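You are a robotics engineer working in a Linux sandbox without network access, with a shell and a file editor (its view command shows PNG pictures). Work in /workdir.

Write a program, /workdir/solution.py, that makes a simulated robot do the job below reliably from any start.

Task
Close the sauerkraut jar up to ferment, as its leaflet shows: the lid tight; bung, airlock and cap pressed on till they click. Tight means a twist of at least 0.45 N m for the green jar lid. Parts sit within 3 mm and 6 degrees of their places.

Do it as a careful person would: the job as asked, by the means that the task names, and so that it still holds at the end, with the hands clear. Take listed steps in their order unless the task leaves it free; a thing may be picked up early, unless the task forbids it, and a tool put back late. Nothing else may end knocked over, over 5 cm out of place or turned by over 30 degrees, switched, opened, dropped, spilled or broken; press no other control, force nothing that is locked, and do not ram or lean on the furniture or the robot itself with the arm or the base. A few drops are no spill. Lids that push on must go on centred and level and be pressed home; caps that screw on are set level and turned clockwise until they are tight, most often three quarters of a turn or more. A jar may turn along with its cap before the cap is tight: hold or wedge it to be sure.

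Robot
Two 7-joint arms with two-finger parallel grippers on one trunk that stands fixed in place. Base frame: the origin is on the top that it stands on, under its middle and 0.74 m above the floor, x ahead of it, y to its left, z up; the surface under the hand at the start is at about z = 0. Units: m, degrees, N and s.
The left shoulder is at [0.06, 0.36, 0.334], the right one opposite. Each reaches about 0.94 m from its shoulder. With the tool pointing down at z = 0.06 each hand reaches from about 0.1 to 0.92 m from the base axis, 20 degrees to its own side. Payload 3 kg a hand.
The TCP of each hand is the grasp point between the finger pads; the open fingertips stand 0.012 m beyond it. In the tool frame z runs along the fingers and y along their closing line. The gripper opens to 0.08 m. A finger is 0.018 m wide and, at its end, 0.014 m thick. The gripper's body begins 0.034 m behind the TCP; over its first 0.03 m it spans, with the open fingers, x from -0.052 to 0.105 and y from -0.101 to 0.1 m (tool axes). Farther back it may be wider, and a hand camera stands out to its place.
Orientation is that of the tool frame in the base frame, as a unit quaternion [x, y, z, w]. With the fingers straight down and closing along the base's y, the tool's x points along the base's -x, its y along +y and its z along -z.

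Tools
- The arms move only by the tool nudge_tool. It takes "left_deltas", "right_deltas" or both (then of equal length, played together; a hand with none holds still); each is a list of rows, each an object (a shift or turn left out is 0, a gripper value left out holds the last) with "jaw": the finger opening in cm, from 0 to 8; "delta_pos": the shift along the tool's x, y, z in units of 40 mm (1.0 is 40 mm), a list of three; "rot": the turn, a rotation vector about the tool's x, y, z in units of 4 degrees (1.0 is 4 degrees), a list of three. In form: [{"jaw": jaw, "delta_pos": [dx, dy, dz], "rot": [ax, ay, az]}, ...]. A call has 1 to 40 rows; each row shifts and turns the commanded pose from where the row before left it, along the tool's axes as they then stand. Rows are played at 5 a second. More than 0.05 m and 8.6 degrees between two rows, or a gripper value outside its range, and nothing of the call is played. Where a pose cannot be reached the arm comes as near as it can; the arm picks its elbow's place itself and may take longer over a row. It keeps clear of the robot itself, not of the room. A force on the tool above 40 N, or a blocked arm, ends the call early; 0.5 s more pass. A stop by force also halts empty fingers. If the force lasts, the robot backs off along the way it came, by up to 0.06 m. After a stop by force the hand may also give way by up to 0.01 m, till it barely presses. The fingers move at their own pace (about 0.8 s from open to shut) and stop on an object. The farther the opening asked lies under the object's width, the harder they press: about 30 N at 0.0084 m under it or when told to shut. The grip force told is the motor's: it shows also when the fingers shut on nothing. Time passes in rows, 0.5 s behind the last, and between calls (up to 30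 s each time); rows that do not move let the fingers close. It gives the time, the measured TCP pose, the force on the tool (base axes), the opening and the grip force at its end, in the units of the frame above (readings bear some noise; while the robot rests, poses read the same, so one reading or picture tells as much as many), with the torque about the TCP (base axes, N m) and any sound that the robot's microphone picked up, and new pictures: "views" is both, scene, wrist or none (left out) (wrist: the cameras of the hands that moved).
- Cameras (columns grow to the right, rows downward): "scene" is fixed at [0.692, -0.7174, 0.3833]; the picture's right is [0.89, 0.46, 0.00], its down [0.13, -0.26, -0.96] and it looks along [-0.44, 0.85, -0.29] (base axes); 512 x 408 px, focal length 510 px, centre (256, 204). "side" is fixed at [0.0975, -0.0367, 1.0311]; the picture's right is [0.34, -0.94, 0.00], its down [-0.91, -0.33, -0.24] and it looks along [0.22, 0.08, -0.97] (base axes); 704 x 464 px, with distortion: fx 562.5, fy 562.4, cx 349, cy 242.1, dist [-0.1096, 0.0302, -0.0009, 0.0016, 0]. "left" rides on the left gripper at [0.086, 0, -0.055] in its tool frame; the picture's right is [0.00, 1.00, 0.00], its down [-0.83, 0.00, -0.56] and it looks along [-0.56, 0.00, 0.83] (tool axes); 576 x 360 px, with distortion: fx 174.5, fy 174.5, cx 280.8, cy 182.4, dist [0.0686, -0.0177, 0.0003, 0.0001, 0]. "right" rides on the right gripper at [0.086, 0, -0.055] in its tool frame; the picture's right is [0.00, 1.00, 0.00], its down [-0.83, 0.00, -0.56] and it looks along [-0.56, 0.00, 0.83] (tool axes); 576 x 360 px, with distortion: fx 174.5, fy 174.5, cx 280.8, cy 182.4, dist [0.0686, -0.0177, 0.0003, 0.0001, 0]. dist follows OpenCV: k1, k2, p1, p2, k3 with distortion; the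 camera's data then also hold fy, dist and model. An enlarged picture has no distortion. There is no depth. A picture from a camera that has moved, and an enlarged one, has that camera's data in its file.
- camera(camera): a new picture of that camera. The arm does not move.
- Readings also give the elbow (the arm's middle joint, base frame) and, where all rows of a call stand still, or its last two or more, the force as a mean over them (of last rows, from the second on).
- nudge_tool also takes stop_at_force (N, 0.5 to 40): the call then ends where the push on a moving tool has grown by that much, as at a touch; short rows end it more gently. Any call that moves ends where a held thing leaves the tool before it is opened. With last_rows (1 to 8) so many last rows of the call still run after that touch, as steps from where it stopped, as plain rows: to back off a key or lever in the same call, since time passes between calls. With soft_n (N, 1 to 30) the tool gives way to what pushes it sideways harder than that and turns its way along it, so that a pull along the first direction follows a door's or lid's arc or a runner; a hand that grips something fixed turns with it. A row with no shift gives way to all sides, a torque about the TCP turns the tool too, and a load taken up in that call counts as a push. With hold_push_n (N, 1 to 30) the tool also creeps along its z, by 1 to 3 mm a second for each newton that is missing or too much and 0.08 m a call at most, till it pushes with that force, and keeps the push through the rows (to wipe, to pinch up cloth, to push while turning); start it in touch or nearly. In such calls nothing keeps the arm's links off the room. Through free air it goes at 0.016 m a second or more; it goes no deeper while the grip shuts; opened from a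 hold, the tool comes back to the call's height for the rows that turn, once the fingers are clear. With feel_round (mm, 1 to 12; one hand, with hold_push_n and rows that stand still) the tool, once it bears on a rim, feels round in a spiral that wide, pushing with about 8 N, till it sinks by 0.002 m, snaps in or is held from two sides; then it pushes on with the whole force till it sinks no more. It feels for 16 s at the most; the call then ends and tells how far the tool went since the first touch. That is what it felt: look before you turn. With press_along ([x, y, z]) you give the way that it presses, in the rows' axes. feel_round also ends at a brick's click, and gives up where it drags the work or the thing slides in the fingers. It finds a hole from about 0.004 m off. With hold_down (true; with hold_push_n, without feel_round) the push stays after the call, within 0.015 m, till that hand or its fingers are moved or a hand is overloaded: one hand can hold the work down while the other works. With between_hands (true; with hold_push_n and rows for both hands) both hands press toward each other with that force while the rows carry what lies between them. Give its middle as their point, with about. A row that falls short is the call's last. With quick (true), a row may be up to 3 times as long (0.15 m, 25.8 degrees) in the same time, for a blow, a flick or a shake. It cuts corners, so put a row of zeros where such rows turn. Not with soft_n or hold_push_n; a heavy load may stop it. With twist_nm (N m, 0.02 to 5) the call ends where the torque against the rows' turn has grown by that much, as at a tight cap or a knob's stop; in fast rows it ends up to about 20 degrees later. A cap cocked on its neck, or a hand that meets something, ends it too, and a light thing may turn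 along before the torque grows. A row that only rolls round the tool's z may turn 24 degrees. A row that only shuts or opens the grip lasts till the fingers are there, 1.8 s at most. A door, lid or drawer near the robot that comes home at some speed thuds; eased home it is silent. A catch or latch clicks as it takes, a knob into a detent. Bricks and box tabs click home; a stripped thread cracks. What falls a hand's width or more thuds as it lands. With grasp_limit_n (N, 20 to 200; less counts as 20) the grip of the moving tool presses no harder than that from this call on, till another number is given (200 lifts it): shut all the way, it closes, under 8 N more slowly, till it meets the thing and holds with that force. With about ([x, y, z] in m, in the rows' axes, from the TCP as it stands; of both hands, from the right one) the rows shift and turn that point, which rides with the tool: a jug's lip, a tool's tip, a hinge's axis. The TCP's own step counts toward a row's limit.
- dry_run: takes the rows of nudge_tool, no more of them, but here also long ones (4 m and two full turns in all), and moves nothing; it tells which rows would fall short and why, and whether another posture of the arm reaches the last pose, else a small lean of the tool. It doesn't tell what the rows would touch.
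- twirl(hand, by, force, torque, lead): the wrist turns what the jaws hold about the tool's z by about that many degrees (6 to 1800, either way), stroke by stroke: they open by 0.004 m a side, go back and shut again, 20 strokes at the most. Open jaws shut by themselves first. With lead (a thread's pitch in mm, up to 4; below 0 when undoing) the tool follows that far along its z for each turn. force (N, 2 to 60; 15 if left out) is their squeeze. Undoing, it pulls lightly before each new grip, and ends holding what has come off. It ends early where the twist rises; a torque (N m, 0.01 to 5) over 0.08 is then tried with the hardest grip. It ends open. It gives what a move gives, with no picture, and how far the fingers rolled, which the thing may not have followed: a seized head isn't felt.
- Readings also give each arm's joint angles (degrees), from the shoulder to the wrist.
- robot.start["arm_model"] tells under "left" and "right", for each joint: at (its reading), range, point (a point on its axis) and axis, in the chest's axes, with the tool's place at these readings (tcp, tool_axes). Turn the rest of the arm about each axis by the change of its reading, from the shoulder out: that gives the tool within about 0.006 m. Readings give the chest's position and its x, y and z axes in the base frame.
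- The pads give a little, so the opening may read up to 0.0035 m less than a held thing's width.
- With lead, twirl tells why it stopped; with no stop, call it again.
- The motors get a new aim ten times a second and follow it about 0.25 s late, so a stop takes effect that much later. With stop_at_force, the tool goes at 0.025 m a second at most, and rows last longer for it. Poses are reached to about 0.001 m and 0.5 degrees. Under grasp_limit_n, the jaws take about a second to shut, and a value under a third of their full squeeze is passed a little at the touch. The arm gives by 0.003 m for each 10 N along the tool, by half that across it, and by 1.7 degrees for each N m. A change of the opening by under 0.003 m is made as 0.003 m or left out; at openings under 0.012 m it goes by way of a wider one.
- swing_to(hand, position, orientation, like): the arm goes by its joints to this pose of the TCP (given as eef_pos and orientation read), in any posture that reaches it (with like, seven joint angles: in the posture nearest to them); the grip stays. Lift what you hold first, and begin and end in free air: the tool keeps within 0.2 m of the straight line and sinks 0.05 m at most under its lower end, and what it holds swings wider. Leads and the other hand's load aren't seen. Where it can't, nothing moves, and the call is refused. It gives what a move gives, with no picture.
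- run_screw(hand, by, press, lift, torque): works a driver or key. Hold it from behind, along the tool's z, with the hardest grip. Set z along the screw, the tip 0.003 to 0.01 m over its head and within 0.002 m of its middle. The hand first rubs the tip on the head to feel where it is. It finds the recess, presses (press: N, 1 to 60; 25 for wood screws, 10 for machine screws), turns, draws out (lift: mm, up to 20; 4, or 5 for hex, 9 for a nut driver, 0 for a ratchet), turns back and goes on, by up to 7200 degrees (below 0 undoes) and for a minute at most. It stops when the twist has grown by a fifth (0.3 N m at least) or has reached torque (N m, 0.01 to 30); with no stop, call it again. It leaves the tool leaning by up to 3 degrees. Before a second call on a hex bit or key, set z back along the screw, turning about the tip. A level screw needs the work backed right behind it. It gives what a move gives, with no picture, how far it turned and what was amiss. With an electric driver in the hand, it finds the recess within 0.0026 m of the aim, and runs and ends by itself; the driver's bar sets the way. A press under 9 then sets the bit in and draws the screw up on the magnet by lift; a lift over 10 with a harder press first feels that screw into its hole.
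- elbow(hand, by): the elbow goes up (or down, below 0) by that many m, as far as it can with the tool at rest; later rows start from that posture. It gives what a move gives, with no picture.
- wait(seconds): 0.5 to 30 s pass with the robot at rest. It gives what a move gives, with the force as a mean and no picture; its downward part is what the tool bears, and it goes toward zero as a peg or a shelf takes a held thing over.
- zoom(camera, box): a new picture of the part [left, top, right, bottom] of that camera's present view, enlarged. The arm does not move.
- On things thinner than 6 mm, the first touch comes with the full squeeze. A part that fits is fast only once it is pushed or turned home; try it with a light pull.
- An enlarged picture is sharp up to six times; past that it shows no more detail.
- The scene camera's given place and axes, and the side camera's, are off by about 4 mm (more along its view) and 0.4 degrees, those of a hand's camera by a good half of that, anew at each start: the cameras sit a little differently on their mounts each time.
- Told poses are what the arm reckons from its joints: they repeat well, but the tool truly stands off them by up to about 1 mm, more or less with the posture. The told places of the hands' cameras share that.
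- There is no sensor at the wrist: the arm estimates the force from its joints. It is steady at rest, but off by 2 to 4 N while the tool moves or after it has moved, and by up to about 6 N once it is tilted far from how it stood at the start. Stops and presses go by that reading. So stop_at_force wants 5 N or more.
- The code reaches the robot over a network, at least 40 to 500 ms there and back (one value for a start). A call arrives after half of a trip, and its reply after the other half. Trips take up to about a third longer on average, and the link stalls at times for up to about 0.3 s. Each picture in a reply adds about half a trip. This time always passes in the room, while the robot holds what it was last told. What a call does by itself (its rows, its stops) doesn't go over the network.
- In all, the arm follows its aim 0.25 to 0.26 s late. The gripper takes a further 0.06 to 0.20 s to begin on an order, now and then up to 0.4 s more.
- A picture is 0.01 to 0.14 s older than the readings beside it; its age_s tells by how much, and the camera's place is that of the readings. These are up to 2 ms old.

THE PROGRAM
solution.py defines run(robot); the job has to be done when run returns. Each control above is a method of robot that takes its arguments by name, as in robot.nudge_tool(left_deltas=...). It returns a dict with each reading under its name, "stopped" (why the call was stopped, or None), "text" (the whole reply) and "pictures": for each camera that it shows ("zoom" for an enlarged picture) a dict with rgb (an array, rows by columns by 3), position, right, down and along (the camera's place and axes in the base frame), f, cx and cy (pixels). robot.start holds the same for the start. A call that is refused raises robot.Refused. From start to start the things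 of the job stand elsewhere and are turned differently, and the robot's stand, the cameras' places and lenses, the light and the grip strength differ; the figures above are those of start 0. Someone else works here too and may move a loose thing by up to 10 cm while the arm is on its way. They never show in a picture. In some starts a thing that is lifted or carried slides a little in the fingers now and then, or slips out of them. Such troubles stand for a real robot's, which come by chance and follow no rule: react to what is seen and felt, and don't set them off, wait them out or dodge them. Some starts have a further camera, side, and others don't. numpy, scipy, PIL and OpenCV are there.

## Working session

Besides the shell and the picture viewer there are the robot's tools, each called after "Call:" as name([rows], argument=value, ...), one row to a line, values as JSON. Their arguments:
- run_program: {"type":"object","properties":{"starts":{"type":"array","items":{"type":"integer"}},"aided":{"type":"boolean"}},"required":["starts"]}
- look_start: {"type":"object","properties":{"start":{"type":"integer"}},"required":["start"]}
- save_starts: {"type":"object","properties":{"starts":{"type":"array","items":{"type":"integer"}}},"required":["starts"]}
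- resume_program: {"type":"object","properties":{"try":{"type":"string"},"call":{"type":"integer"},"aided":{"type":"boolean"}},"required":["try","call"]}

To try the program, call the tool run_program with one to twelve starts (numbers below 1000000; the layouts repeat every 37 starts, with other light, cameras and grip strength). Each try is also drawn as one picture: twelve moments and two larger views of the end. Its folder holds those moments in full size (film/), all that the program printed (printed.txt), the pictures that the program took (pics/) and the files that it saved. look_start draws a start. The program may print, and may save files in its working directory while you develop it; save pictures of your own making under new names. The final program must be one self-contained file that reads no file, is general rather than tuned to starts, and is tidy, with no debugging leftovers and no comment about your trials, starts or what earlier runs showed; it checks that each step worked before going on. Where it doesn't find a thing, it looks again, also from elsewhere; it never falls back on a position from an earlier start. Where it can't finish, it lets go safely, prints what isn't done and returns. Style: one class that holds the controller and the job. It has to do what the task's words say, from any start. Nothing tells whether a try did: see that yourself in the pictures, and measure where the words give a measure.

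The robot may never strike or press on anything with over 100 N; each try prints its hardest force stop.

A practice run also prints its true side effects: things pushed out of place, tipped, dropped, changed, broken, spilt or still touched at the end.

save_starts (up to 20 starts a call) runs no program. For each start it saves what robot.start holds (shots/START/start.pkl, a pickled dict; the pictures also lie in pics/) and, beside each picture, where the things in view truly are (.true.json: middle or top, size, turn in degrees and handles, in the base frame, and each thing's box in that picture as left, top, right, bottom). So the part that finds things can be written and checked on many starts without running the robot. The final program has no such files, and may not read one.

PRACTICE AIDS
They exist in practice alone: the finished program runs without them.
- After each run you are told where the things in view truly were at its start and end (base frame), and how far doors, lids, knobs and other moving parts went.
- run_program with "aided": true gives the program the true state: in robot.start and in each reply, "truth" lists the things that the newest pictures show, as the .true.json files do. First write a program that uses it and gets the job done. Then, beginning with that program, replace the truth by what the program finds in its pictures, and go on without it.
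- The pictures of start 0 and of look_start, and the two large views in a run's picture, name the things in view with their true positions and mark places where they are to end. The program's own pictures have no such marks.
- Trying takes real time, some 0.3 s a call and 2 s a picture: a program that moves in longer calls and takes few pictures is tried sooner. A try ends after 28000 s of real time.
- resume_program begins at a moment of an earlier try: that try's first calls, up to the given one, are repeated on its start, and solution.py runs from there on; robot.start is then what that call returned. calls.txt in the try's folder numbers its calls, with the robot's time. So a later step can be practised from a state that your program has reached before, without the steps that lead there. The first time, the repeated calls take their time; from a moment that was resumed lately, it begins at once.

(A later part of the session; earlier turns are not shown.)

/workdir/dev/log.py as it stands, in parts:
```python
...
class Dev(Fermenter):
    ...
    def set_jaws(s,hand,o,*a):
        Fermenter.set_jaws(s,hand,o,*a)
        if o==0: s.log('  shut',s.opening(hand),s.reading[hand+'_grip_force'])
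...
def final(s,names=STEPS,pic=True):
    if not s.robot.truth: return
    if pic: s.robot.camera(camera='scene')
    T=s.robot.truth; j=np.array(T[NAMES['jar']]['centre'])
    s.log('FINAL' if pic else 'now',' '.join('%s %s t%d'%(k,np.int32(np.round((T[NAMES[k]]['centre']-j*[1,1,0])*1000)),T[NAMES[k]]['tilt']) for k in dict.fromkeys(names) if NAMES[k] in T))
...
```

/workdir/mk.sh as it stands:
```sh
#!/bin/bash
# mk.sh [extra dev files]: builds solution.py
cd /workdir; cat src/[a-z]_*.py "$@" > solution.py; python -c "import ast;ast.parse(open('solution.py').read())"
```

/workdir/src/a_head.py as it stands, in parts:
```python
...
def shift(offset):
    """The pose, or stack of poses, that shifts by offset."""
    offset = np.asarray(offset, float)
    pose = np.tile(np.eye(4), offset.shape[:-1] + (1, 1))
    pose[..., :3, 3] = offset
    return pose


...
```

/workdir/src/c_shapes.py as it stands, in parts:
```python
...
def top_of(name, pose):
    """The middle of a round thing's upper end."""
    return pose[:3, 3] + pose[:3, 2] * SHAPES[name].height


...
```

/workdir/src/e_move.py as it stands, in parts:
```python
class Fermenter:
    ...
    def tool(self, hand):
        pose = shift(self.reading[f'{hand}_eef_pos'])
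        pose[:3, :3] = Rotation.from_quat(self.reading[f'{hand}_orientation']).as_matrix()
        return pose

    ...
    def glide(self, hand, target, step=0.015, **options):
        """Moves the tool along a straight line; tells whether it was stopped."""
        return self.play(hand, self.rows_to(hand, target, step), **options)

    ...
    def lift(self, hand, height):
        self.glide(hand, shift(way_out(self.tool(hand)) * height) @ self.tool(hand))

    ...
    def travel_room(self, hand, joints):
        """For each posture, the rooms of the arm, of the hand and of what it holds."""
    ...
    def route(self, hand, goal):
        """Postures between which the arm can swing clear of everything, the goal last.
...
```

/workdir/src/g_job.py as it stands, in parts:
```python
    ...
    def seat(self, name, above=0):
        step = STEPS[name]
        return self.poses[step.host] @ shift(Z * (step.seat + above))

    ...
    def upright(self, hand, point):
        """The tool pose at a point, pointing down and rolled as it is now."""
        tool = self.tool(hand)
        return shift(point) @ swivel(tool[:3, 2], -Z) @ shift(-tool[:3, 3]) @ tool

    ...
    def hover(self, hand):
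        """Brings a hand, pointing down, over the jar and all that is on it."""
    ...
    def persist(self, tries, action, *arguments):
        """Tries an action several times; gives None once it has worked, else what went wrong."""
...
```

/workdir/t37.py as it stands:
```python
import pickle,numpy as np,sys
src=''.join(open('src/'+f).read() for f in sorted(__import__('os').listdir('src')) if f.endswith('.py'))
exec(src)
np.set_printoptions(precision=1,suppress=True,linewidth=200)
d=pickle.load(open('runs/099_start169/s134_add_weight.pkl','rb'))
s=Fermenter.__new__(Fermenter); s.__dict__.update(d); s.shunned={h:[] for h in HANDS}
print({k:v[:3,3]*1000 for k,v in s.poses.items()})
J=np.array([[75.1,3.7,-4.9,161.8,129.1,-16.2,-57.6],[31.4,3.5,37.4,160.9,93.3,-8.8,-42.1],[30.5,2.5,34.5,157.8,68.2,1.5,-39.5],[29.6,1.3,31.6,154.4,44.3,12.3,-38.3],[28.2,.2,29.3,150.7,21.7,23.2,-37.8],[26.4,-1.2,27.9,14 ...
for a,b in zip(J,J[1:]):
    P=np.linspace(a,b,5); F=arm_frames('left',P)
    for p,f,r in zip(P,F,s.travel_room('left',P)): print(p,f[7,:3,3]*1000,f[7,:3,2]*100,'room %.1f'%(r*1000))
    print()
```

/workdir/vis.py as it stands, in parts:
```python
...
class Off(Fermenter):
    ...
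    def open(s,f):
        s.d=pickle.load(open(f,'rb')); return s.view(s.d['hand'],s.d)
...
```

```bash
cd /workdir && cat > t39.py <<'EOF'
import time
exec(open('t37.py').read().split("J=np")[0])
start=np.array([24,4.6,48,164.2,117.7,-19,-44.6]); goal=np.array([65.3,-1,-11.3,147.1,-0.4,33.8,-38.6])
s.reading['left_joint angles']=list(start)
for seed in range(4):
    s.random=np.random.default_rng(seed); t=time.time()
    R=np.vstack([start,s.route('left',goal)]); print(R,'%.1fs'%(time.time()-t))
    print(np.min([s.travel_room('left',np.linspace(a,b,30)).min(0) for a,b in zip(R,R[1:])],0)*1000)
EOF
python t39.py
cat > dev/push.py <<'EOF'
def MAIN(s):
    s.persist(2,s.survey); s.persist(3,s.add,'guard')
    h=s.hand; s.hover(h); mid=top_of('guard',s.seat('guard')); s.set_jaws(h,0.02)
    for z in (0.025,0.003): s.glide(h,s.upright(h,mid+z*Z),0.004)
    s.glide(h,s.tool(h)@shift(0.012*Y),0.001); s.glide(h,s.tool(h)@shift(-0.003*Y),0.001); s.lift(h,0.05); s.set_jaws(h,0.08); final(s)
    s.persist(4,s.add,'weight'); s.persist(4,s.withdraw)
EOF
./mk.sh dev/log.py dev/push.py
```

```text
{'leaflet': array([630.1,  23.5,  -0.4]), 'jar': array([323. ,  -2. ,  -0.2]), 'cap': array([ 283.8, -117. ,    6.1]), 'bell': array([ 370.5, -173.6,    7.1]), 'bung': array([447.2, -62.3,  27.8]), 'body': array([ 405.3, -297.9,   17.3]), 'small board': array([ 364.4, -181.5,   -1.6]), 'stand': array([ 401.5, -224.2,    8.7]), 'lid': array([441.8, 172.6,   9. ]), 'seal': array([428.4, 336.2,   6.8]), 'large board': array([377.9, 229.6,  -0.8]), 'guard': array([323.1,  -2. ,  79.8])}
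[[ 24.    4.6  48.  164.2 117.7 -19.  -44.6]
 [ 44.6 -18.2  18.4 155.6  58.6   7.4 -41.6]
 [ 65.3  -1.  -11.3 147.1  -0.4  33.8 -38.6]] 0.0s
[175.3  76.4   7.6 -40.   42.8  35.1  19.3]
[[ 24.    4.6  48.  164.2 117.7 -19.  -44.6]
 [ 44.6 -18.2  18.4 155.6  58.6   7.4 -41.6]
 [ 65.3  -1.  -11.3 147.1  -0.4  33.8 -38.6]] 0.0s
[175.3  76.4   7.6 -40.   42.8  35.1  19.3]
[[ 24.    4.6  48.  164.2 117.7 -19.  -44.6]
 [ 43.  -15.8   9.4 156.1  54.    8.1 -45.6]
 [ 65.3  -1.  -11.3 147.1  -0.4  33.8 -38.6]] 0.0s
[174.1  76.4   7.3 -40.   42.8  37.2  22.1]
[[ 24.    4.6  48.  164.2 117.7 -19.  -44.6]
 [ 44.6 -18.2  18.4 155.6  58.6   7.4 -41.6]
 [ 65.3  -1.  -11.3 147.1  -0.4  33.8 -38.6]] 0.0s
[175.3  76.4   7.6 -40.   42.8  35.1  19.3]
```

Call:
run_program(starts=[169,5,12], aided=true)

```text
start 169: the program ran to its end; ended at 157 s after 119 calls; force stops 0; side effects: none; picture: runs/100_start169/film.png
truly, at the start (base frame, m): sauerkraut jar middle [0.324, -0.002, 0.059], turned 117.0 degrees; cabbage guard middle [0.265, 0.324, 0.027], turned -99.0 degrees; stoneware weight middle [0.248, 0.176, 0.022], turned 137.0 degrees; jar seal middle [0.429, 0.336, 0.015], turned 130.0 degrees; airlock bell middle [0.37, -0.176, 0.027], turned -58.0 degrees; green jar lid middle [0.443, 0.172, 0.028], turned -87.0 degrees; rubber bung middle [0.448, -0.064, 0.013], turned -69.0 degrees; airlock body middle [0.368, -0.293, 0.018], turned -100.0 degrees; airlock cap middle [0.281, -0.119, 0.013], turned -150.0 degrees; fermenting jar leaflet middle [0.629, 0.022, 0.133], turned -92.0 degrees; airlock board middle [0.364, -0.184, 0.017], turned -94.0 degrees; jar parts board middle [0.38, 0.229, 0.005], turned -87.0 degrees
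truly, at the end (base frame, m): sauerkraut jar middle [0.324, -0.002, 0.059], turned 117.0 degrees; cabbage guard middle [0.324, -0.003, 0.097], turned -87.0 degrees; stoneware weight middle [0.324, -0.002, 0.098], turned 58.0 degrees; jar seal middle [0.429, 0.336, 0.015], turned 130.0 degrees; airlock bell middle [0.37, -0.176, 0.027], turned -58.0 degrees; green jar lid middle [0.443, 0.172, 0.028], turned -87.0 degrees; rubber bung middle [0.448, -0.064, 0.013], turned -69.0 degrees; airlock body middle [0.368, -0.293, 0.018], turned -100.0 degrees; airlock cap middle [0.281, -0.119, 0.013], turned -150.0 degrees
[]

start 5: the program ran to its end; ended at 221 s after 126 calls; force stops 0; side effects: none; picture: runs/100_start5/film.png
truly, at the start (base frame, m): sauerkraut jar middle [0.341, 0.025, 0.059], turned -91.0 degrees; cabbage guard middle [0.258, 0.362, 0.027], turned 163.0 degrees; stoneware weight middle [0.242, 0.204, 0.024], turned 170.0 degrees; jar seal middle [0.418, 0.346, 0.015], turned -23.0 degrees; airlock bell middle [0.422, -0.288, 0.01], turned -3.0 degrees; green jar lid middle [0.405, 0.168, 0.028], turned -96.0 degrees; rubber bung middle [0.442, -0.097, 0.013], turned 112.0 degrees; airlock body middle [0.277, -0.09, 0.018], turned 101.0 degrees; airlock cap middle [0.269, -0.237, 0.014], turned 132.0 degrees; airlock board middle [0.355, -0.19, 0.017], turned -90.0 degrees; fermenting jar leaflet middle [0.623, -0.027, 0.133], turned -89.0 degrees; jar parts board middle [0.352, 0.234, 0.005], turned -96.0 degrees
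truly, at the end (base frame, m): sauerkraut jar middle [0.341, 0.025, 0.059], turned -92.0 degrees; cabbage guard middle [0.342, 0.025, 0.097], turned 159.0 degrees; stoneware weight middle [0.341, 0.025, 0.098], turned -142.0 degrees; jar seal middle [0.418, 0.346, 0.015], turned -23.0 degrees; airlock bell middle [0.422, -0.288, 0.01], turned -3.0 degrees; green jar lid middle [0.405, 0.168, 0.028], turned -96.0 degrees; rubber bung middle [0.442, -0.097, 0.013], turned 112.0 degrees; airlock body middle [0.277, -0.09, 0.018], turned 101.0 degrees; airlock cap middle [0.269, -0.237, 0.014], turned 132.0 degrees
[]

start 12: the program ran to its end; ended at 256 s after 176 calls; force stops 0; side effects: none; picture: runs/100_start12/film.png
truly, at the start (base frame, m): sauerkraut jar middle [0.339, 0.093, 0.059], turned -172.0 degrees; cabbage guard middle [0.258, 0.445, 0.027], turned -177.0 degrees; stoneware weight middle [0.223, 0.28, 0.02], turned 54.0 degrees; jar seal middle [0.467, 0.471, 0.012], turned -43.0 degrees; airlock bell middle [0.421, -0.194, 0.018], turned 72.0 degrees; green jar lid middle [0.417, 0.321, 0.028], turned -180.0 degrees; rubber bung middle [0.33, -0.011, 0.022], turned 26.0 degrees; airlock body middle [0.399, -0.091, 0.027], turned -77.0 degrees; airlock cap middle [0.271, -0.02, 0.012], turned -178.0 degrees; fermenting jar leaflet middle [0.627, 0.033, 0.133], turned -92.0 degrees; airlock board middle [0.355, -0.09, 0.017], turned -90.0 degrees; jar parts board middle [0.366, 0.325, 0.005], turned -91.0 degrees
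truly, at the end (base frame, m): sauerkraut jar middle [0.341, 0.092, 0.059], turned -174.0 degrees; cabbage guard middle [0.342, 0.085, 0.097], turned 133.0 degrees; stoneware weight middle [0.342, 0.086, 0.098], turned 32.0 degrees; jar seal middle [0.467, 0.471, 0.012], turned -43.0 degrees; airlock bell middle [0.421, -0.194, 0.018], turned 72.0 degrees; green jar lid middle [0.417, 0.321, 0.028], turned -180.0 degrees; rubber bung middle [0.33, -0.011, 0.022], turned 26.0 degrees; airlock body middle [0.399, -0.091, 0.027], turned -77.0 degrees; airlock cap middle [0.271, -0.02, 0.012], turned -178.0 degrees
['the weight does not go down to its seat', 'the jar is not where it was', 'the jar is not where it was', 'the jar is not where it was']
```

```bash
cd /workdir && for d in runs/100_*; do ./lg $(basename $d) 200 | sed -n '/FINAL/,$p'; done
```

```text
[68 83] FINAL guard [ 1 -7 98] t0 weight [-116  187   20] t11 seal [128 378  12] t8 lid [ 78 228  28] t0 bung [  -9 -104   22] t0 body [  60 -184   27] t91 bell [  82 -287   18] t0 cap [ -68 -113   12
[68 83] === add weight
[71 86] v29 inspect weight OK sup 0.88 fill 0.68 at [224.  279.8  20.2] tilt 11.0 err [ 1.  -0.2  0.2] 11 0.8s
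[74 93] v30 check_host guard OK sup 0.87 fill 0.60 at [340.6  85.6  97. ] tilt 0.2 err [ 0.6 -0.4 -1. ] 0 0.1s
[74 93] take weight left tcp [-5.5 -2.4 32.6] tilt -60 open 0.038 [ 12.4  -2.4  -4.4 165.3  19.7  65.2   4. ]
[79 100] v31 take weight OK sup 0.97 fill 0.82 at [222.6 279.5  20.5] tilt 10.4 err [-0.4 -0.5  0.5] 11 0.1s
[83 107]   shut 0.0248 39.9
[84 108] held 0.0248 40.0
[88 112] v32 check_load weight OK sup 0.97 fill 0.80 at [340.9  84.8 161. ] tilt 0.6 err [-0.1 -1.2  0. ] 1 0.3s
[88 112]   in hand moved [ 0.2  0.  -0.4] [0.1 0.1 0.2]
[91 120]     left {'stop_at_force': 6} stopped in row 21  F F [-0.9  2.8  3. ] T [0.04, -0.15, -0.08] at [344.6  89.  119.1]
[94 124] v33 check_load weight OK sup 0.96 fill 0.78 at [340.8  85.7 160.6] tilt 0.2 err [ 0.8 -0.3  0.6] 1 0.2s
[94 124]   in hand moved [-0.1 -0.3  0. ] [ 0.  -0.1  0. ]
[97 132]     left {'stop_at_force': 6} stopped in row 21  F F [-0.2  3.4  2.9] T [0.0, -0.09, 0.12] at [345.7  89.5 119.7]
[100 135] v34 check_load weight OK sup 0.95 fill 0.82 at [340.5  85.7 160.3] tilt 0.3 err [ 0.5 -0.3  0.3] 1 0.2s
[100 135]   in hand moved [ 0.1 -0.1 -0. ] [ 0.1 -0.   0.1]
[103 143]     left {'stop_at_force': 6} stopped in row 21  F F [-0.7  2.5  2.5] T [0.07, -0.22, 0.07] at [345.9  88.6 119.6]
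[106 147] v35 check_load weight OK sup 0.94 fill 0.79 at [340.2  85.7 160.2] tilt 0.3 err [ 0.2 -0.3  0.2] 1 0.2s
[106 147]   in hand moved [ 0.1 -0.1  0.1] [0. 0. 0.]
[109 150] !! GUARD [ 2. -5.]
[109 156]     left {'stop_at_force': 6} stopped in row 21  F F [-0.7  1.7  2.3] T [0.18, -0.26, 0.03] at [344.7  91.2 118.8]
[112 159] v36 check_load weight OK sup 0.93 fill 0.77 at [340.3  85.7 160.6] tilt 0.3 err [ 0.3 -0.3  0.6] 1 0.2s
[112 159]   in hand moved [-0.1  0.1 -0.2] [-0.  -0.1 -0.1]
[115 167]     left {'stop_at_force': 6} stopped in row 21  F F [-1.5  2.2  3.5] T [0.13, -0.27, -0.17] at [344.5  89.8 119. ]
[118 171] v37 check_load weight OK sup 0.94 fill 0.80 at [340.2  85.6 160.6] tilt 0.4 err [ 0.2 -0.4 -0.4] 1 0.2s
[118 171]   in hand moved [-0.1  0.   0.1] [-0.  0. -0.]
[121 176]     left {'stop_at_force': 6} stopped in row 5  F F [-0.9  2.7  0.4] T [0.04, -0.01, 0.22] at [345.1  88.1 148.4]
[122 178] * TROUBLE Trouble('the weight does not go down to its seat') 
[122 178] === add weight
[125 180] v38 check_load weight OK sup 0.93 fill 0.67 at [340.5  85.8 160.7] tilt 0.3 err [ 0.5 -0.2 -0.3] 1 0.2s
[125 180]   in hand moved [ 0.3  0.2 -0.4] [-0.  -0.2 -0.1]
[128 183] !! GUARD [ 0. -6.]
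[128 188]     left {'stop_at_force': 6} stopped in row 20  F F [-1.7  3.1  2.3] T [-0.26, 0.09, 0.02] at [346.2  84.6 121. ]
[131 191] v39 check_load weight OK sup 0.95 fill 0.66 at [339.1  85.5 160.4] tilt 0.2 err [ 0.1 -0.5  0.4] 1 0.2s
[131 191]   in hand moved [-0.1 -0.1  0.5] [-0.   0.4 -0.1]
[134 199]     left {'stop_at_force': 6} stopped in row 20  F F [-1.2  1.8  2.2] T [-0.08, -0.04, 0.17] at [346.1  84.9 120.6]
[137 203] v40 check_load weight OK sup 0.94 fill 0.66 at [340.6  85.9 160.8] tilt 0.3 err [-0.4 -0.1 -0.2] 1 0.2s
[137 203]   in hand moved [-0.1 -0.  -0.1] [ 0.1 -0.1  0.1]
[140 206] !! GUARD [ 2. -7.]
[140 210]     left {'stop_at_force': 6} stopped in row 20  F F [0.4 3.2 2.8] T [-0.35, -0.02, 0.12] at [347.4  85.  120.9]
[143 214] v41 check_load weight OK sup 0.94 fill 0.61 at [340.6  85.4 161.2] tilt 0.2 err [-0.4 -0.6 -0.8] 1 0.2s
[143 214]   in hand moved [-0.2  0.1  0.1] [-0. -0. -0.]
[146 222] * let go [0.9 4.3 0.5]
[152 229] v42 check_host jar NO sup 0.45 fill -0.56 at [340.8  92.9  55.4] tilt 0.2 err [-0.2  0.9 -3.6] 0 0.1s
[157 234] * TROUBLE Trouble('the jar is not where it was') 
[157 234] === add weight
[161 239] v45 check_host jar NO sup 0.60 fill -0.53 at [341.7  91.7  57.2] tilt 0.3 err [ 0.7 -0.3 -1.8] 0 0.1s
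[165 242] * TROUBLE Trouble('the jar is not where it was') 
[165 242] === add weight
[168 246] v48 check_host jar NO sup 0.53 fill -0.51 at [343.5  92.8  54.3] tilt 0.3 err [ 2.5  0.8 -4.7] 0 0.1s
[173 251] * TROUBLE Trouble('the jar is not where it was') 
[176 256] FINAL guard [ 1 -7 97] t0 weight [ 1 -6 98] t0 seal [126 379  12] t8 lid [ 76 229  28] t0 bung [ -11 -103   22] t0 body [  58 -183   27] t91 bell [  80 -286   18] t0 cap [ -70 -112   12] t17
[71 88] FINAL guard [-1 -8 98] t0 weight [-76 178  22] t14 seal [105 338  15] t0 lid [119 174  28] t0 bung [124 -62  13] t180 body [  44 -291   18] t90 bell [  46 -174   27] t0 cap [ -43 -117   13] t2
[71 88] === add weight
[74 92] v31 inspect weight OK sup 0.89 fill 0.60 at [246.7 175.9  21.4] tilt 13.4 err [-1.3 -0.1 -0.6] 14 0.8s
[74 92] take weight left tcp [ 0.   0.  24.6] tilt 0 open 0.038 [ 89.9   5.1 -20.5 159.6 135.8 -15.8 -80. ]
[79 102] v32 take weight OK sup 0.91 fill 0.49 at [248.3 176.3  21.6] tilt 13.8 err [ 0.3  0.3 -0.4] 14 0.1s
[83 110]   shut 0.0256 29.1
[84 112] held 0.0256 29.3
[84 112]    refused swing_to left [ 75.  -18.2 -12.5 154.1  64.5   8.5 -55.1] it found no way there; nothing moved
[90 119] v33 check_load weight OK sup 0.84 fill 0.26 at [323.2  -2.4 160.8] tilt 0.2 err [-0.8 -0.4 -0.2] 0 0.3s
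[90 119]   in hand moved [-0.7 -0.1 -0.9] [ 0.  -0.1 -0. ]
[91 119] v34 check_host guard OK sup 0.80 fill 0.25 at [322.5  -9.7  96.8] tilt 0.0 err [-0.5  0.3 -1.2] 0 0.1s
[94 128] * let go [0.6 1.8 0.3]
[100 133] v35 check_host jar OK sup 0.77 fill -0.54 at [323.   -2.6  58.1] tilt 0.2 err [-1.  -0.6 -0.9] 0 0.1s
[101 133] v36 seen_on_seat weight OK sup 0.86 fill 0.71 at [322.2  -9.3  98. ] tilt 0.2 err [-0.8 -0.3 -0. ] 0 0.1s
[101 133] * off seat weight True [6.7 0.9 0.2]
[101 133] * centre weight [-0.8 -6.6  0.9] true [-1. -7.] 0
[107 143] !! MOVED guard [0.323, -0.01, 0.097] 0 -> [0.324, -0.003, 0.098] 0
[107 143] !! MOVED weight [0.323, -0.009, 0.098] 0 -> [0.324, -0.002, 0.099] 0
[107 143] !! GUARD [ 0. -1.]
[113 150] v37 check_host jar OK sup 0.75 fill -0.60 at [323.7  -1.9  57.9] tilt 0.1 err [-0.3  0.1 -1.1] 0 0.1s
[114 150] v38 seen_on_seat weight OK sup 0.91 fill 0.68 at [323.5  -2.1  97.7] tilt 0.2 err [-0.5 -0.1 -0.3] 0 0.1s
[114 150] * off seat weight True [0.3 0.8 0.2]
[114 150] * centred weight [-0.3 -0.2  0.8] true [0. 0.] 0
[114 150] now guard [ 0 -1 97] t0 weight [ 0  0 98] t0
[118 157] FINAL guard [ 0 -1 97] t0 weight [ 0  0 98] t0 seal [105 338  15] t0 lid [119 174  28] t0 bung [124 -62  13] t180 body [  44 -291   18] t90 bell [  46 -174   27] t0 cap [ -43 -117   13] t20
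[82 138] FINAL guard [ 8 -1 98] t0 weight [-99 179  24] t0 seal [ 77 321  15] t0 lid [ 64 143  28] t0 bung [ 101 -122   13] t0 body [ -64 -115   18] t90 bell [  81 -313   10] t89 cap [ -72 -262   14] 
[82 138] === add weight
[86 146] v31 inspect weight OK sup 0.85 fill 0.63 at [242.  203.9  23.7] tilt 0.0 err [-0.  -0.1 -0.3] 0 0.7s
[86 146] take weight left tcp [ 0.   0.  26.9] tilt 30 open 0.038 [  43.1   -6.    -1.3  164.5   -3.    51.5 -182. ]
[89 153] v32 take weight OK sup 0.83 fill 0.59 at [241.9 204.4  23.9] tilt 0.2 err [-0.1  0.4 -0.1] 0 0.1s
[93 163]   shut 0.0254 31.8
[94 165] held 0.0254 32.3
[98 170] v33 check_load weight OK sup 0.78 fill 0.77 at [340.1  24.7 160.8] tilt 0.8 err [ 0.1 -0.3  0.8] 1 0.3s
[98 170]   in hand moved [-0.8 -0.1 -0.2] [ 0.   0.6 -0. ]
[99 170] v34 check_host guard OK sup 0.82 fill 0.64 at [348.5  24.3  97.5] tilt 0.1 err [-0.5  0.3 -0.5] 0 0.1s
[102 180] * let go [0.7 2.6 0.3]
[108 189] v35 check_host jar OK sup 0.79 fill -0.64 at [341.1  25.   58.8] tilt 0.2 err [ 0.1 -0.  -0.2] 0 0.1s
[109 189] v36 seen_on_seat weight OK sup 0.94 fill 0.65 at [348.3  24.1  98.6] tilt 0.2 err [-0.7  0.1  0.6] 0 0.1s
[109 189] * off seat weight True [7.2 0.8 0.2]
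[109 189] * centre weight [ 7.2 -0.9  0.8] true [ 8. -1.] 0
[115 201] !! MOVED guard [0.349, 0.024, 0.097] 0 -> [0.342, 0.025, 0.097] 0
[115 201] !! MOVED weight [0.349, 0.024, 0.098] 0 -> [0.341, 0.025, 0.098] 0
[115 201] !! GUARD [1. 0.]
[121 210] v37 check_host jar OK sup 0.78 fill -0.62 at [341.3  24.5  58.7] tilt 0.1 err [ 0.3 -0.5 -0.3] 0 0.1s
[122 210] v38 seen_on_seat weight OK sup 0.83 fill 0.74 at [340.7  24.9  98.7] tilt 0.2 err [-0.3 -0.1  0.7] 0 0.1s
[122 210] * off seat weight True [0.9 1.  0.3]
[122 210] * centred weight [-0.6  0.5  1. ] true [0. 0.] 0
[122 210] now guard [ 1  0 97] t0 weight [ 0  0 98] t0
[126 220] FINAL guard [ 1  0 97] t0 weight [ 0  0 98] t0 seal [ 77 321  15] t0 lid [ 64 143  28] t0 bung [ 101 -122   13] t0 body [ -64 -115   18] t90 bell [  81 -313   10] t89 cap [ -72 -262   14] t2
```

```bash
cd /workdir; cat ov.py | head -40; ./lg 100_start12 200 | sed -n '1,/FINAL/p' | grep -i "jar\|guard"; grep " search jar\| search weight\| search guard" runs/100_start12/log.txt | cut -c1-160; sed -n 60,171p src/d_see.py
```

```text
# ov.py RUN:v[,v..] ... : overlays the recorded (or best) fit
from vis import *
ims=[];L=[]
for a in sys.argv[1:]:
    run,vs=a.split(':')
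    for n in vs.split(','):
        o=Off(); f=glob.glob('runs/%s/v%03d.pkl'%(run.replace('_','_start'),int(n)))[0]; d=pickle.load(open(f,'rb')); o.__dict__.update(d['state']); v=o.open(f)
        if 'name' in d:
            b=o.best_fit(v,d['name'],d['guesses'],d['slack']); P,T=o.edges(v,d['name'],b[0])
            off,cl=nearest_edges(v,P,T,2)[2:] if len(P) else (np.zeros(0),)*2
            ims.append(draw(v,P,np.minimum(cl*2,1)*np.exp(-(off/2)**2))); L.append('%s %s %s %s s%.2f f%.2f'%(run,n,d['by'],d['name'],*b[1:]))
        else: ims.append(draw(v,np.zeros((0,3)))); L.append(run+' '+n)
mont(ims,'m.png',3 if len(ims)>4 else 2,576,358,L)
[32 25] === add guard
[37 36] v23 inspect guard OK sup 0.88 fill 0.84 at [259.2 446.1  26.1] tilt 0.4 err [ 1.2  1.1 -0.9] 0 0.5s
[37 36] take guard left tcp [ 0.   0.  26.9] tilt 30 open 0.024 [ -23.7   -9.5   -2.2  168.9    4.6   50.  -176. ]
[40 41] v24 take guard OK sup 0.87 fill 0.85 at [259.  445.7  26.4] tilt 0.4 err [ 1.   0.7 -0.6] 0 0.1s
[48 54] v25 check_load guard OK sup 0.92 fill 0.68 at [340.9  93.1 164.2] tilt 0.4 err [-0.1  0.1  0.2] 0 0.3s
[49 54] v26 check_host jar OK sup 0.82 fill 0.53 at [340.   92.9  58.6] tilt 0.2 err [ 1.  -0.1 -0.4] 0 0.1s
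[58 69] v27 check_host jar OK sup 0.81 fill -0.39 at [340.   93.2  58.5] tilt 0.2 err [ 1.   0.2 -0.5] 0 0.1s
[59 69] v28 seen_on_seat guard OK sup 0.85 fill 0.55 at [340.7  92.6  97.1] tilt 0.4 err [ 0.7 -0.4 -0.9] 0 0.1s
[59 69] * off seat guard True [1.1 0.1 0.2]
[59 69] * centre guard [ 0.8 -0.6  0.1] true [1. 0.] 0
[59 69] now guard [ 1  0 98] t0
[64 76] !! MOVED guard [0.34, 0.093, 0.098] 0 -> [0.34, 0.086, 0.098] 0
[64 76] !! GUARD [ 1. -7.]
[68 83] FINAL guard [ 1 -7 98] t0 weight [-116  187   20] t11 seal [128 378  12] t8 lid [ 78 228  28] t0 bung [  -9 -104   22] t0 body [  60 -184   27] t91 bell [  82 -287   18] t0 cap [ -68 -113   12
[8 7] v3 search jar OK sup 0.78 fill 0.73 at [340.2  93.3  58.5] tilt 0.0 err [ 1.2  0.3 -0.5] 0 0.1s
[9 7] v4 search guard NO sup 0.49 fill 0.01 at [377.7 -94.2  21.2] tilt 138.2 err [ 119.7 -539.2   -5.8] 0 0.4s
[10 7] v5 search guard NO sup 0.45 fill -0.54 at [ 522.5 -126.8   21.4] tilt 138.8 err [ 264.5 -571.8   -5.6] 0 0.4s
[11 7] v6 search guard NO sup 0.36 fill -0.30 at [559.2 -41.   19.7] tilt 140.8 err [ 301.2 -486.    -7.3] 0 0.4s
[12 7] v7 search guard NO sup 0.40 fill -0.47 at [535.7  78.6  22. ] tilt 137.0 err [ 277.7 -366.4   -5. ] 0 0.4s
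[13 7] v8 search weight NO sup 0.42 fill 0.57 at [397.7 -96.3  41.3] tilt 90.7 err [ 174.7 -376.3   21.3] 11 0.6s
[30 25] v20 search guard OK sup 0.87 fill 0.82 at [257.2 445.8  25.3] tilt 2.0 err [-0.8  0.8 -1.7] 0 0.4s
[31 25] v21 search weight OK sup 0.83 fill 0.77 at [221.3 280.3  20.3] tilt 10.3 err [-1.7  0.3  0.3] 11 0.8s
[157 234] v44 search weight OK sup 0.82 fill 0.84 at [339.3  86.1 100.9] tilt 0.0 err [-2.7  0.1  2.9] 0 0.1s
[165 242] v47 search weight OK sup 0.82 fill 0.84 at [339.5  83.8 100.3] tilt 0.0 err [-2.5 -2.2  2.3] 0 0.1s
[173 251] v50 search weight OK sup 0.79 fill 0.84 at [339.2  84.1  99.7] tilt 0.0 err [-2.8 -1.9  1.7] 0 0.1s
    pixel, depth = project(view, middle)
    pad = int(min(reach * view.focal / depth, 160) / 2) + 1
    sums = cv2.matchTemplate(np.pad(clues, ((pad, pad), (pad, pad), (0, 0))), marks, cv2.TM_CCORR)
    ray = rays(view, pixel + 2 * (np.array(cv2.minMaxLoc(sums)[3]) - pad))
    eye = view.eye[:3, 3]
    return sums.max(), shift(eye + ray * (middle - eye)[2] / min(ray[2], -0.05) - middle)


def edge_field(rgb):
    """Strength and direction of the colour edges, as a vector at twice the normal's angle."""
    smooth = cv2.GaussianBlur(rgb, (0, 0), 1.1)
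    level = cv2.GaussianBlur(rgb.mean(-1), (0, 0), 6)[..., None] + 30
    gx, gy = (cv2.Sobel(smooth, -1, *order) / 8 / level for order in ((1, 0), (0, 1)))
    field = np.dstack([(gx * gx - gy * gy).sum(-1), 2 * (gx * gy).sum(-1)])
    return cv2.GaussianBlur(field, (0, 0), 0.8) / 0.015 ** 2


def edge_normals(view, points, tangents):
    """Pixels, depths and normals of edge points, and the normals at twice their angle."""
    pixels, depth = project(view, points)
    nx, ny = (unit(project(view, points + 1e-4 * tangents)[0] - pixels) @ [[0, 1], [-1, 0]]).T
    return pixels, depth, np.c_[nx, ny], np.c_[nx * nx - ny * ny, 2 * nx * ny]


def nearest_edges(view, points, tangents, reach):
    """For points on a model's edges: the picture's edge within reach pixels across each.

    Gives the way in space in which each point is seen to be off, by how much in metres and in
    pixels, and how clear that edge is."""
    pixels, depth, normals, doubled = edge_normals(view, points, tangents)
    steps = np.arange(-reach - 1, reach + 2)
    field = sample(view.field, pixels[:, None] + steps[:, None] * normals[:, None])
    strength = np.sqrt(np.maximum((field * doubled[:, None]).sum(-1), 0))
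    before, here, after = strength[:, :-2], strength[:, 1:-1], strength[:, 2:]
    clear = ((here >= before) & (here > after)) * here / (here + 1)
    best = np.arange(len(points)), (clear * np.exp(-(steps[1:-1] / reach) ** 2)).argmax(1)
    between = (after - before)[best] / np.maximum(2 * (2 * here - before - after)[best], 1e-6)
    offsets = steps[1:-1][best[1]] + np.clip(between, -0.5, 0.5)
    lean = -(normals * (pixels - view.centre)).sum(1) / view.focal
    ways = np.c_[normals, lean] @ view.eye[:3, :3].T
    return ways, offsets * depth / view.focal, offsets, clear[best]


def wire_edges(segments, count=20):
    """Points and tangents along straight edges."""
    points = np.linspace(segments[:, 0], segments[:, 1], count + 2, axis=1)[:, 1:-1]
    return points.reshape(-1, 3), np.repeat(unit(segments[:, 1] - segments[:, 0]), count, 0)


def round_edges(shape, eye):
    """Points and tangents on the rims and flanks of a solid that are seen from eye."""
    spacing = max(shape.radius, shape.height / 2) / 12
    points, tangents = [], []
    for (r, z), (next_r, next_z) in zip(shape.profile, np.roll(shape.profile, -1, 0)):
        around = np.linspace(0, 2 * np.pi, int(2 * np.pi * r / spacing), endpoint=False)
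        points.append(np.c_[r * np.cos(around), r * np.sin(around), z + 0 * around])
        tangents.append(np.c_[-np.sin(around), np.cos(around), 0 * around])
        if next_z > z:
            graze = (r + (next_r - r) / (next_z - z) * (eye[2] - z)) / (np.hypot(*eye[:2]) + 1e-9)
            for side in (1, -1) if abs(graze) < 1 else ():
                around = np.arctan2(eye[1], eye[0]) + side * np.arccos(graze)
                ends = np.outer([r, next_r], [np.cos(around), np.sin(around), 0])
                ends[:, 2] = z, next_z
                flank = wire_edges(ends[None], int(np.hypot(next_r - r, next_z - z) / spacing))
                points.append(flank[0])
                tangents.append(flank[1])
    points, tangents = np.vstack(points), np.vstack(tangents)
    steps = np.linspace(0.15, 1, 45) ** 2 * np.hypot(2 * shape.radius, shape.height)
    sights = points[:, None] + steps[:, None] * unit(eye - points)[:, None]
    seen = distance(shape, sights).min(1) > -1.2 * CELL
    return points[seen], tangents[seen]


def pad_edges(opening):
    """The edges of the dark finger pads that a hand's own camera sees."""
    corners = np.array(PAD) / 1000 + opening / 2 * Y
    one = corners[[[0, 1], [1, 2], [0, 3], [1, 4], [2, 5]]]
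    return wire_edges(np.vstack([one, one * [1, -1, 1]]), 12)


def fit_edges(view, edges, guess, middle, slack, reaches, axes=np.eye(3)):
    """Moves a model from its guessed pose till its edges lie on the picture's.

    edges(pose) gives the points and tangents that show. slack tells how far the model's middle
    may be off along the axes, and how far it may be turned about them. Gives the pose, and how
    well the picture bears out each point."""
    pose, frame = guess, np.kron(np.eye(2), axes.T)
    stiffness = frame.T @ np.diag(np.r_[slack[:3], np.radians(slack[3:])] ** -2.0) @ frame
    for reach in reaches:
        points, tangents = edges(pose)
        if len(points) < 12:
            return pose, np.zeros(1)
        for _ in range(3):
            pivot = carry(pose, middle[None])[0]
            strayed = np.r_[pivot - carry(guess, middle[None])[0],
                            np.radians(turn_of(pose @ np.linalg.inv(guess)))]
            ways, misses, offsets, clear = nearest_edges(view, points, tangents, reach)
            rows = np.c_[ways, np.cross(points - pivot, ways)]
            pixel = np.linalg.norm(pivot - view.eye[:3, 3]) / view.focal
            step = np.zeros(6)
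            for _ in range(3):
                left = (misses - rows @ step) / pixel / max(reach / 2.5, 0.8)
                weights = clear / (1 + left ** 2) ** 2 * 60 / len(points) / (pixel ** 2 + 1e-4 ** 2)
                step = np.linalg.solve(rows.T * weights @ rows + stiffness,
                                       rows.T * weights @ misses - stiffness @ strayed)
            rotation = turn(unit(step[3:]), np.degrees(np.linalg.norm(step[3:])))
            move = shift(pivot + step[:3]) @ rotation @ shift(-pivot)
            pose, points, tangents = move @ pose, carry(move, points), tangents @ move[:3, :3].T
    offsets, clear = nearest_edges(view, points, tangents, 2)[2:]
    return pose, np.minimum(clear * 2, 1) * np.exp(-(offsets / 2) ** 2)
```

```bash
cd /workdir && ./mk.sh dev/log.py && cp -r src src_old11
```

```text
(no output)
```

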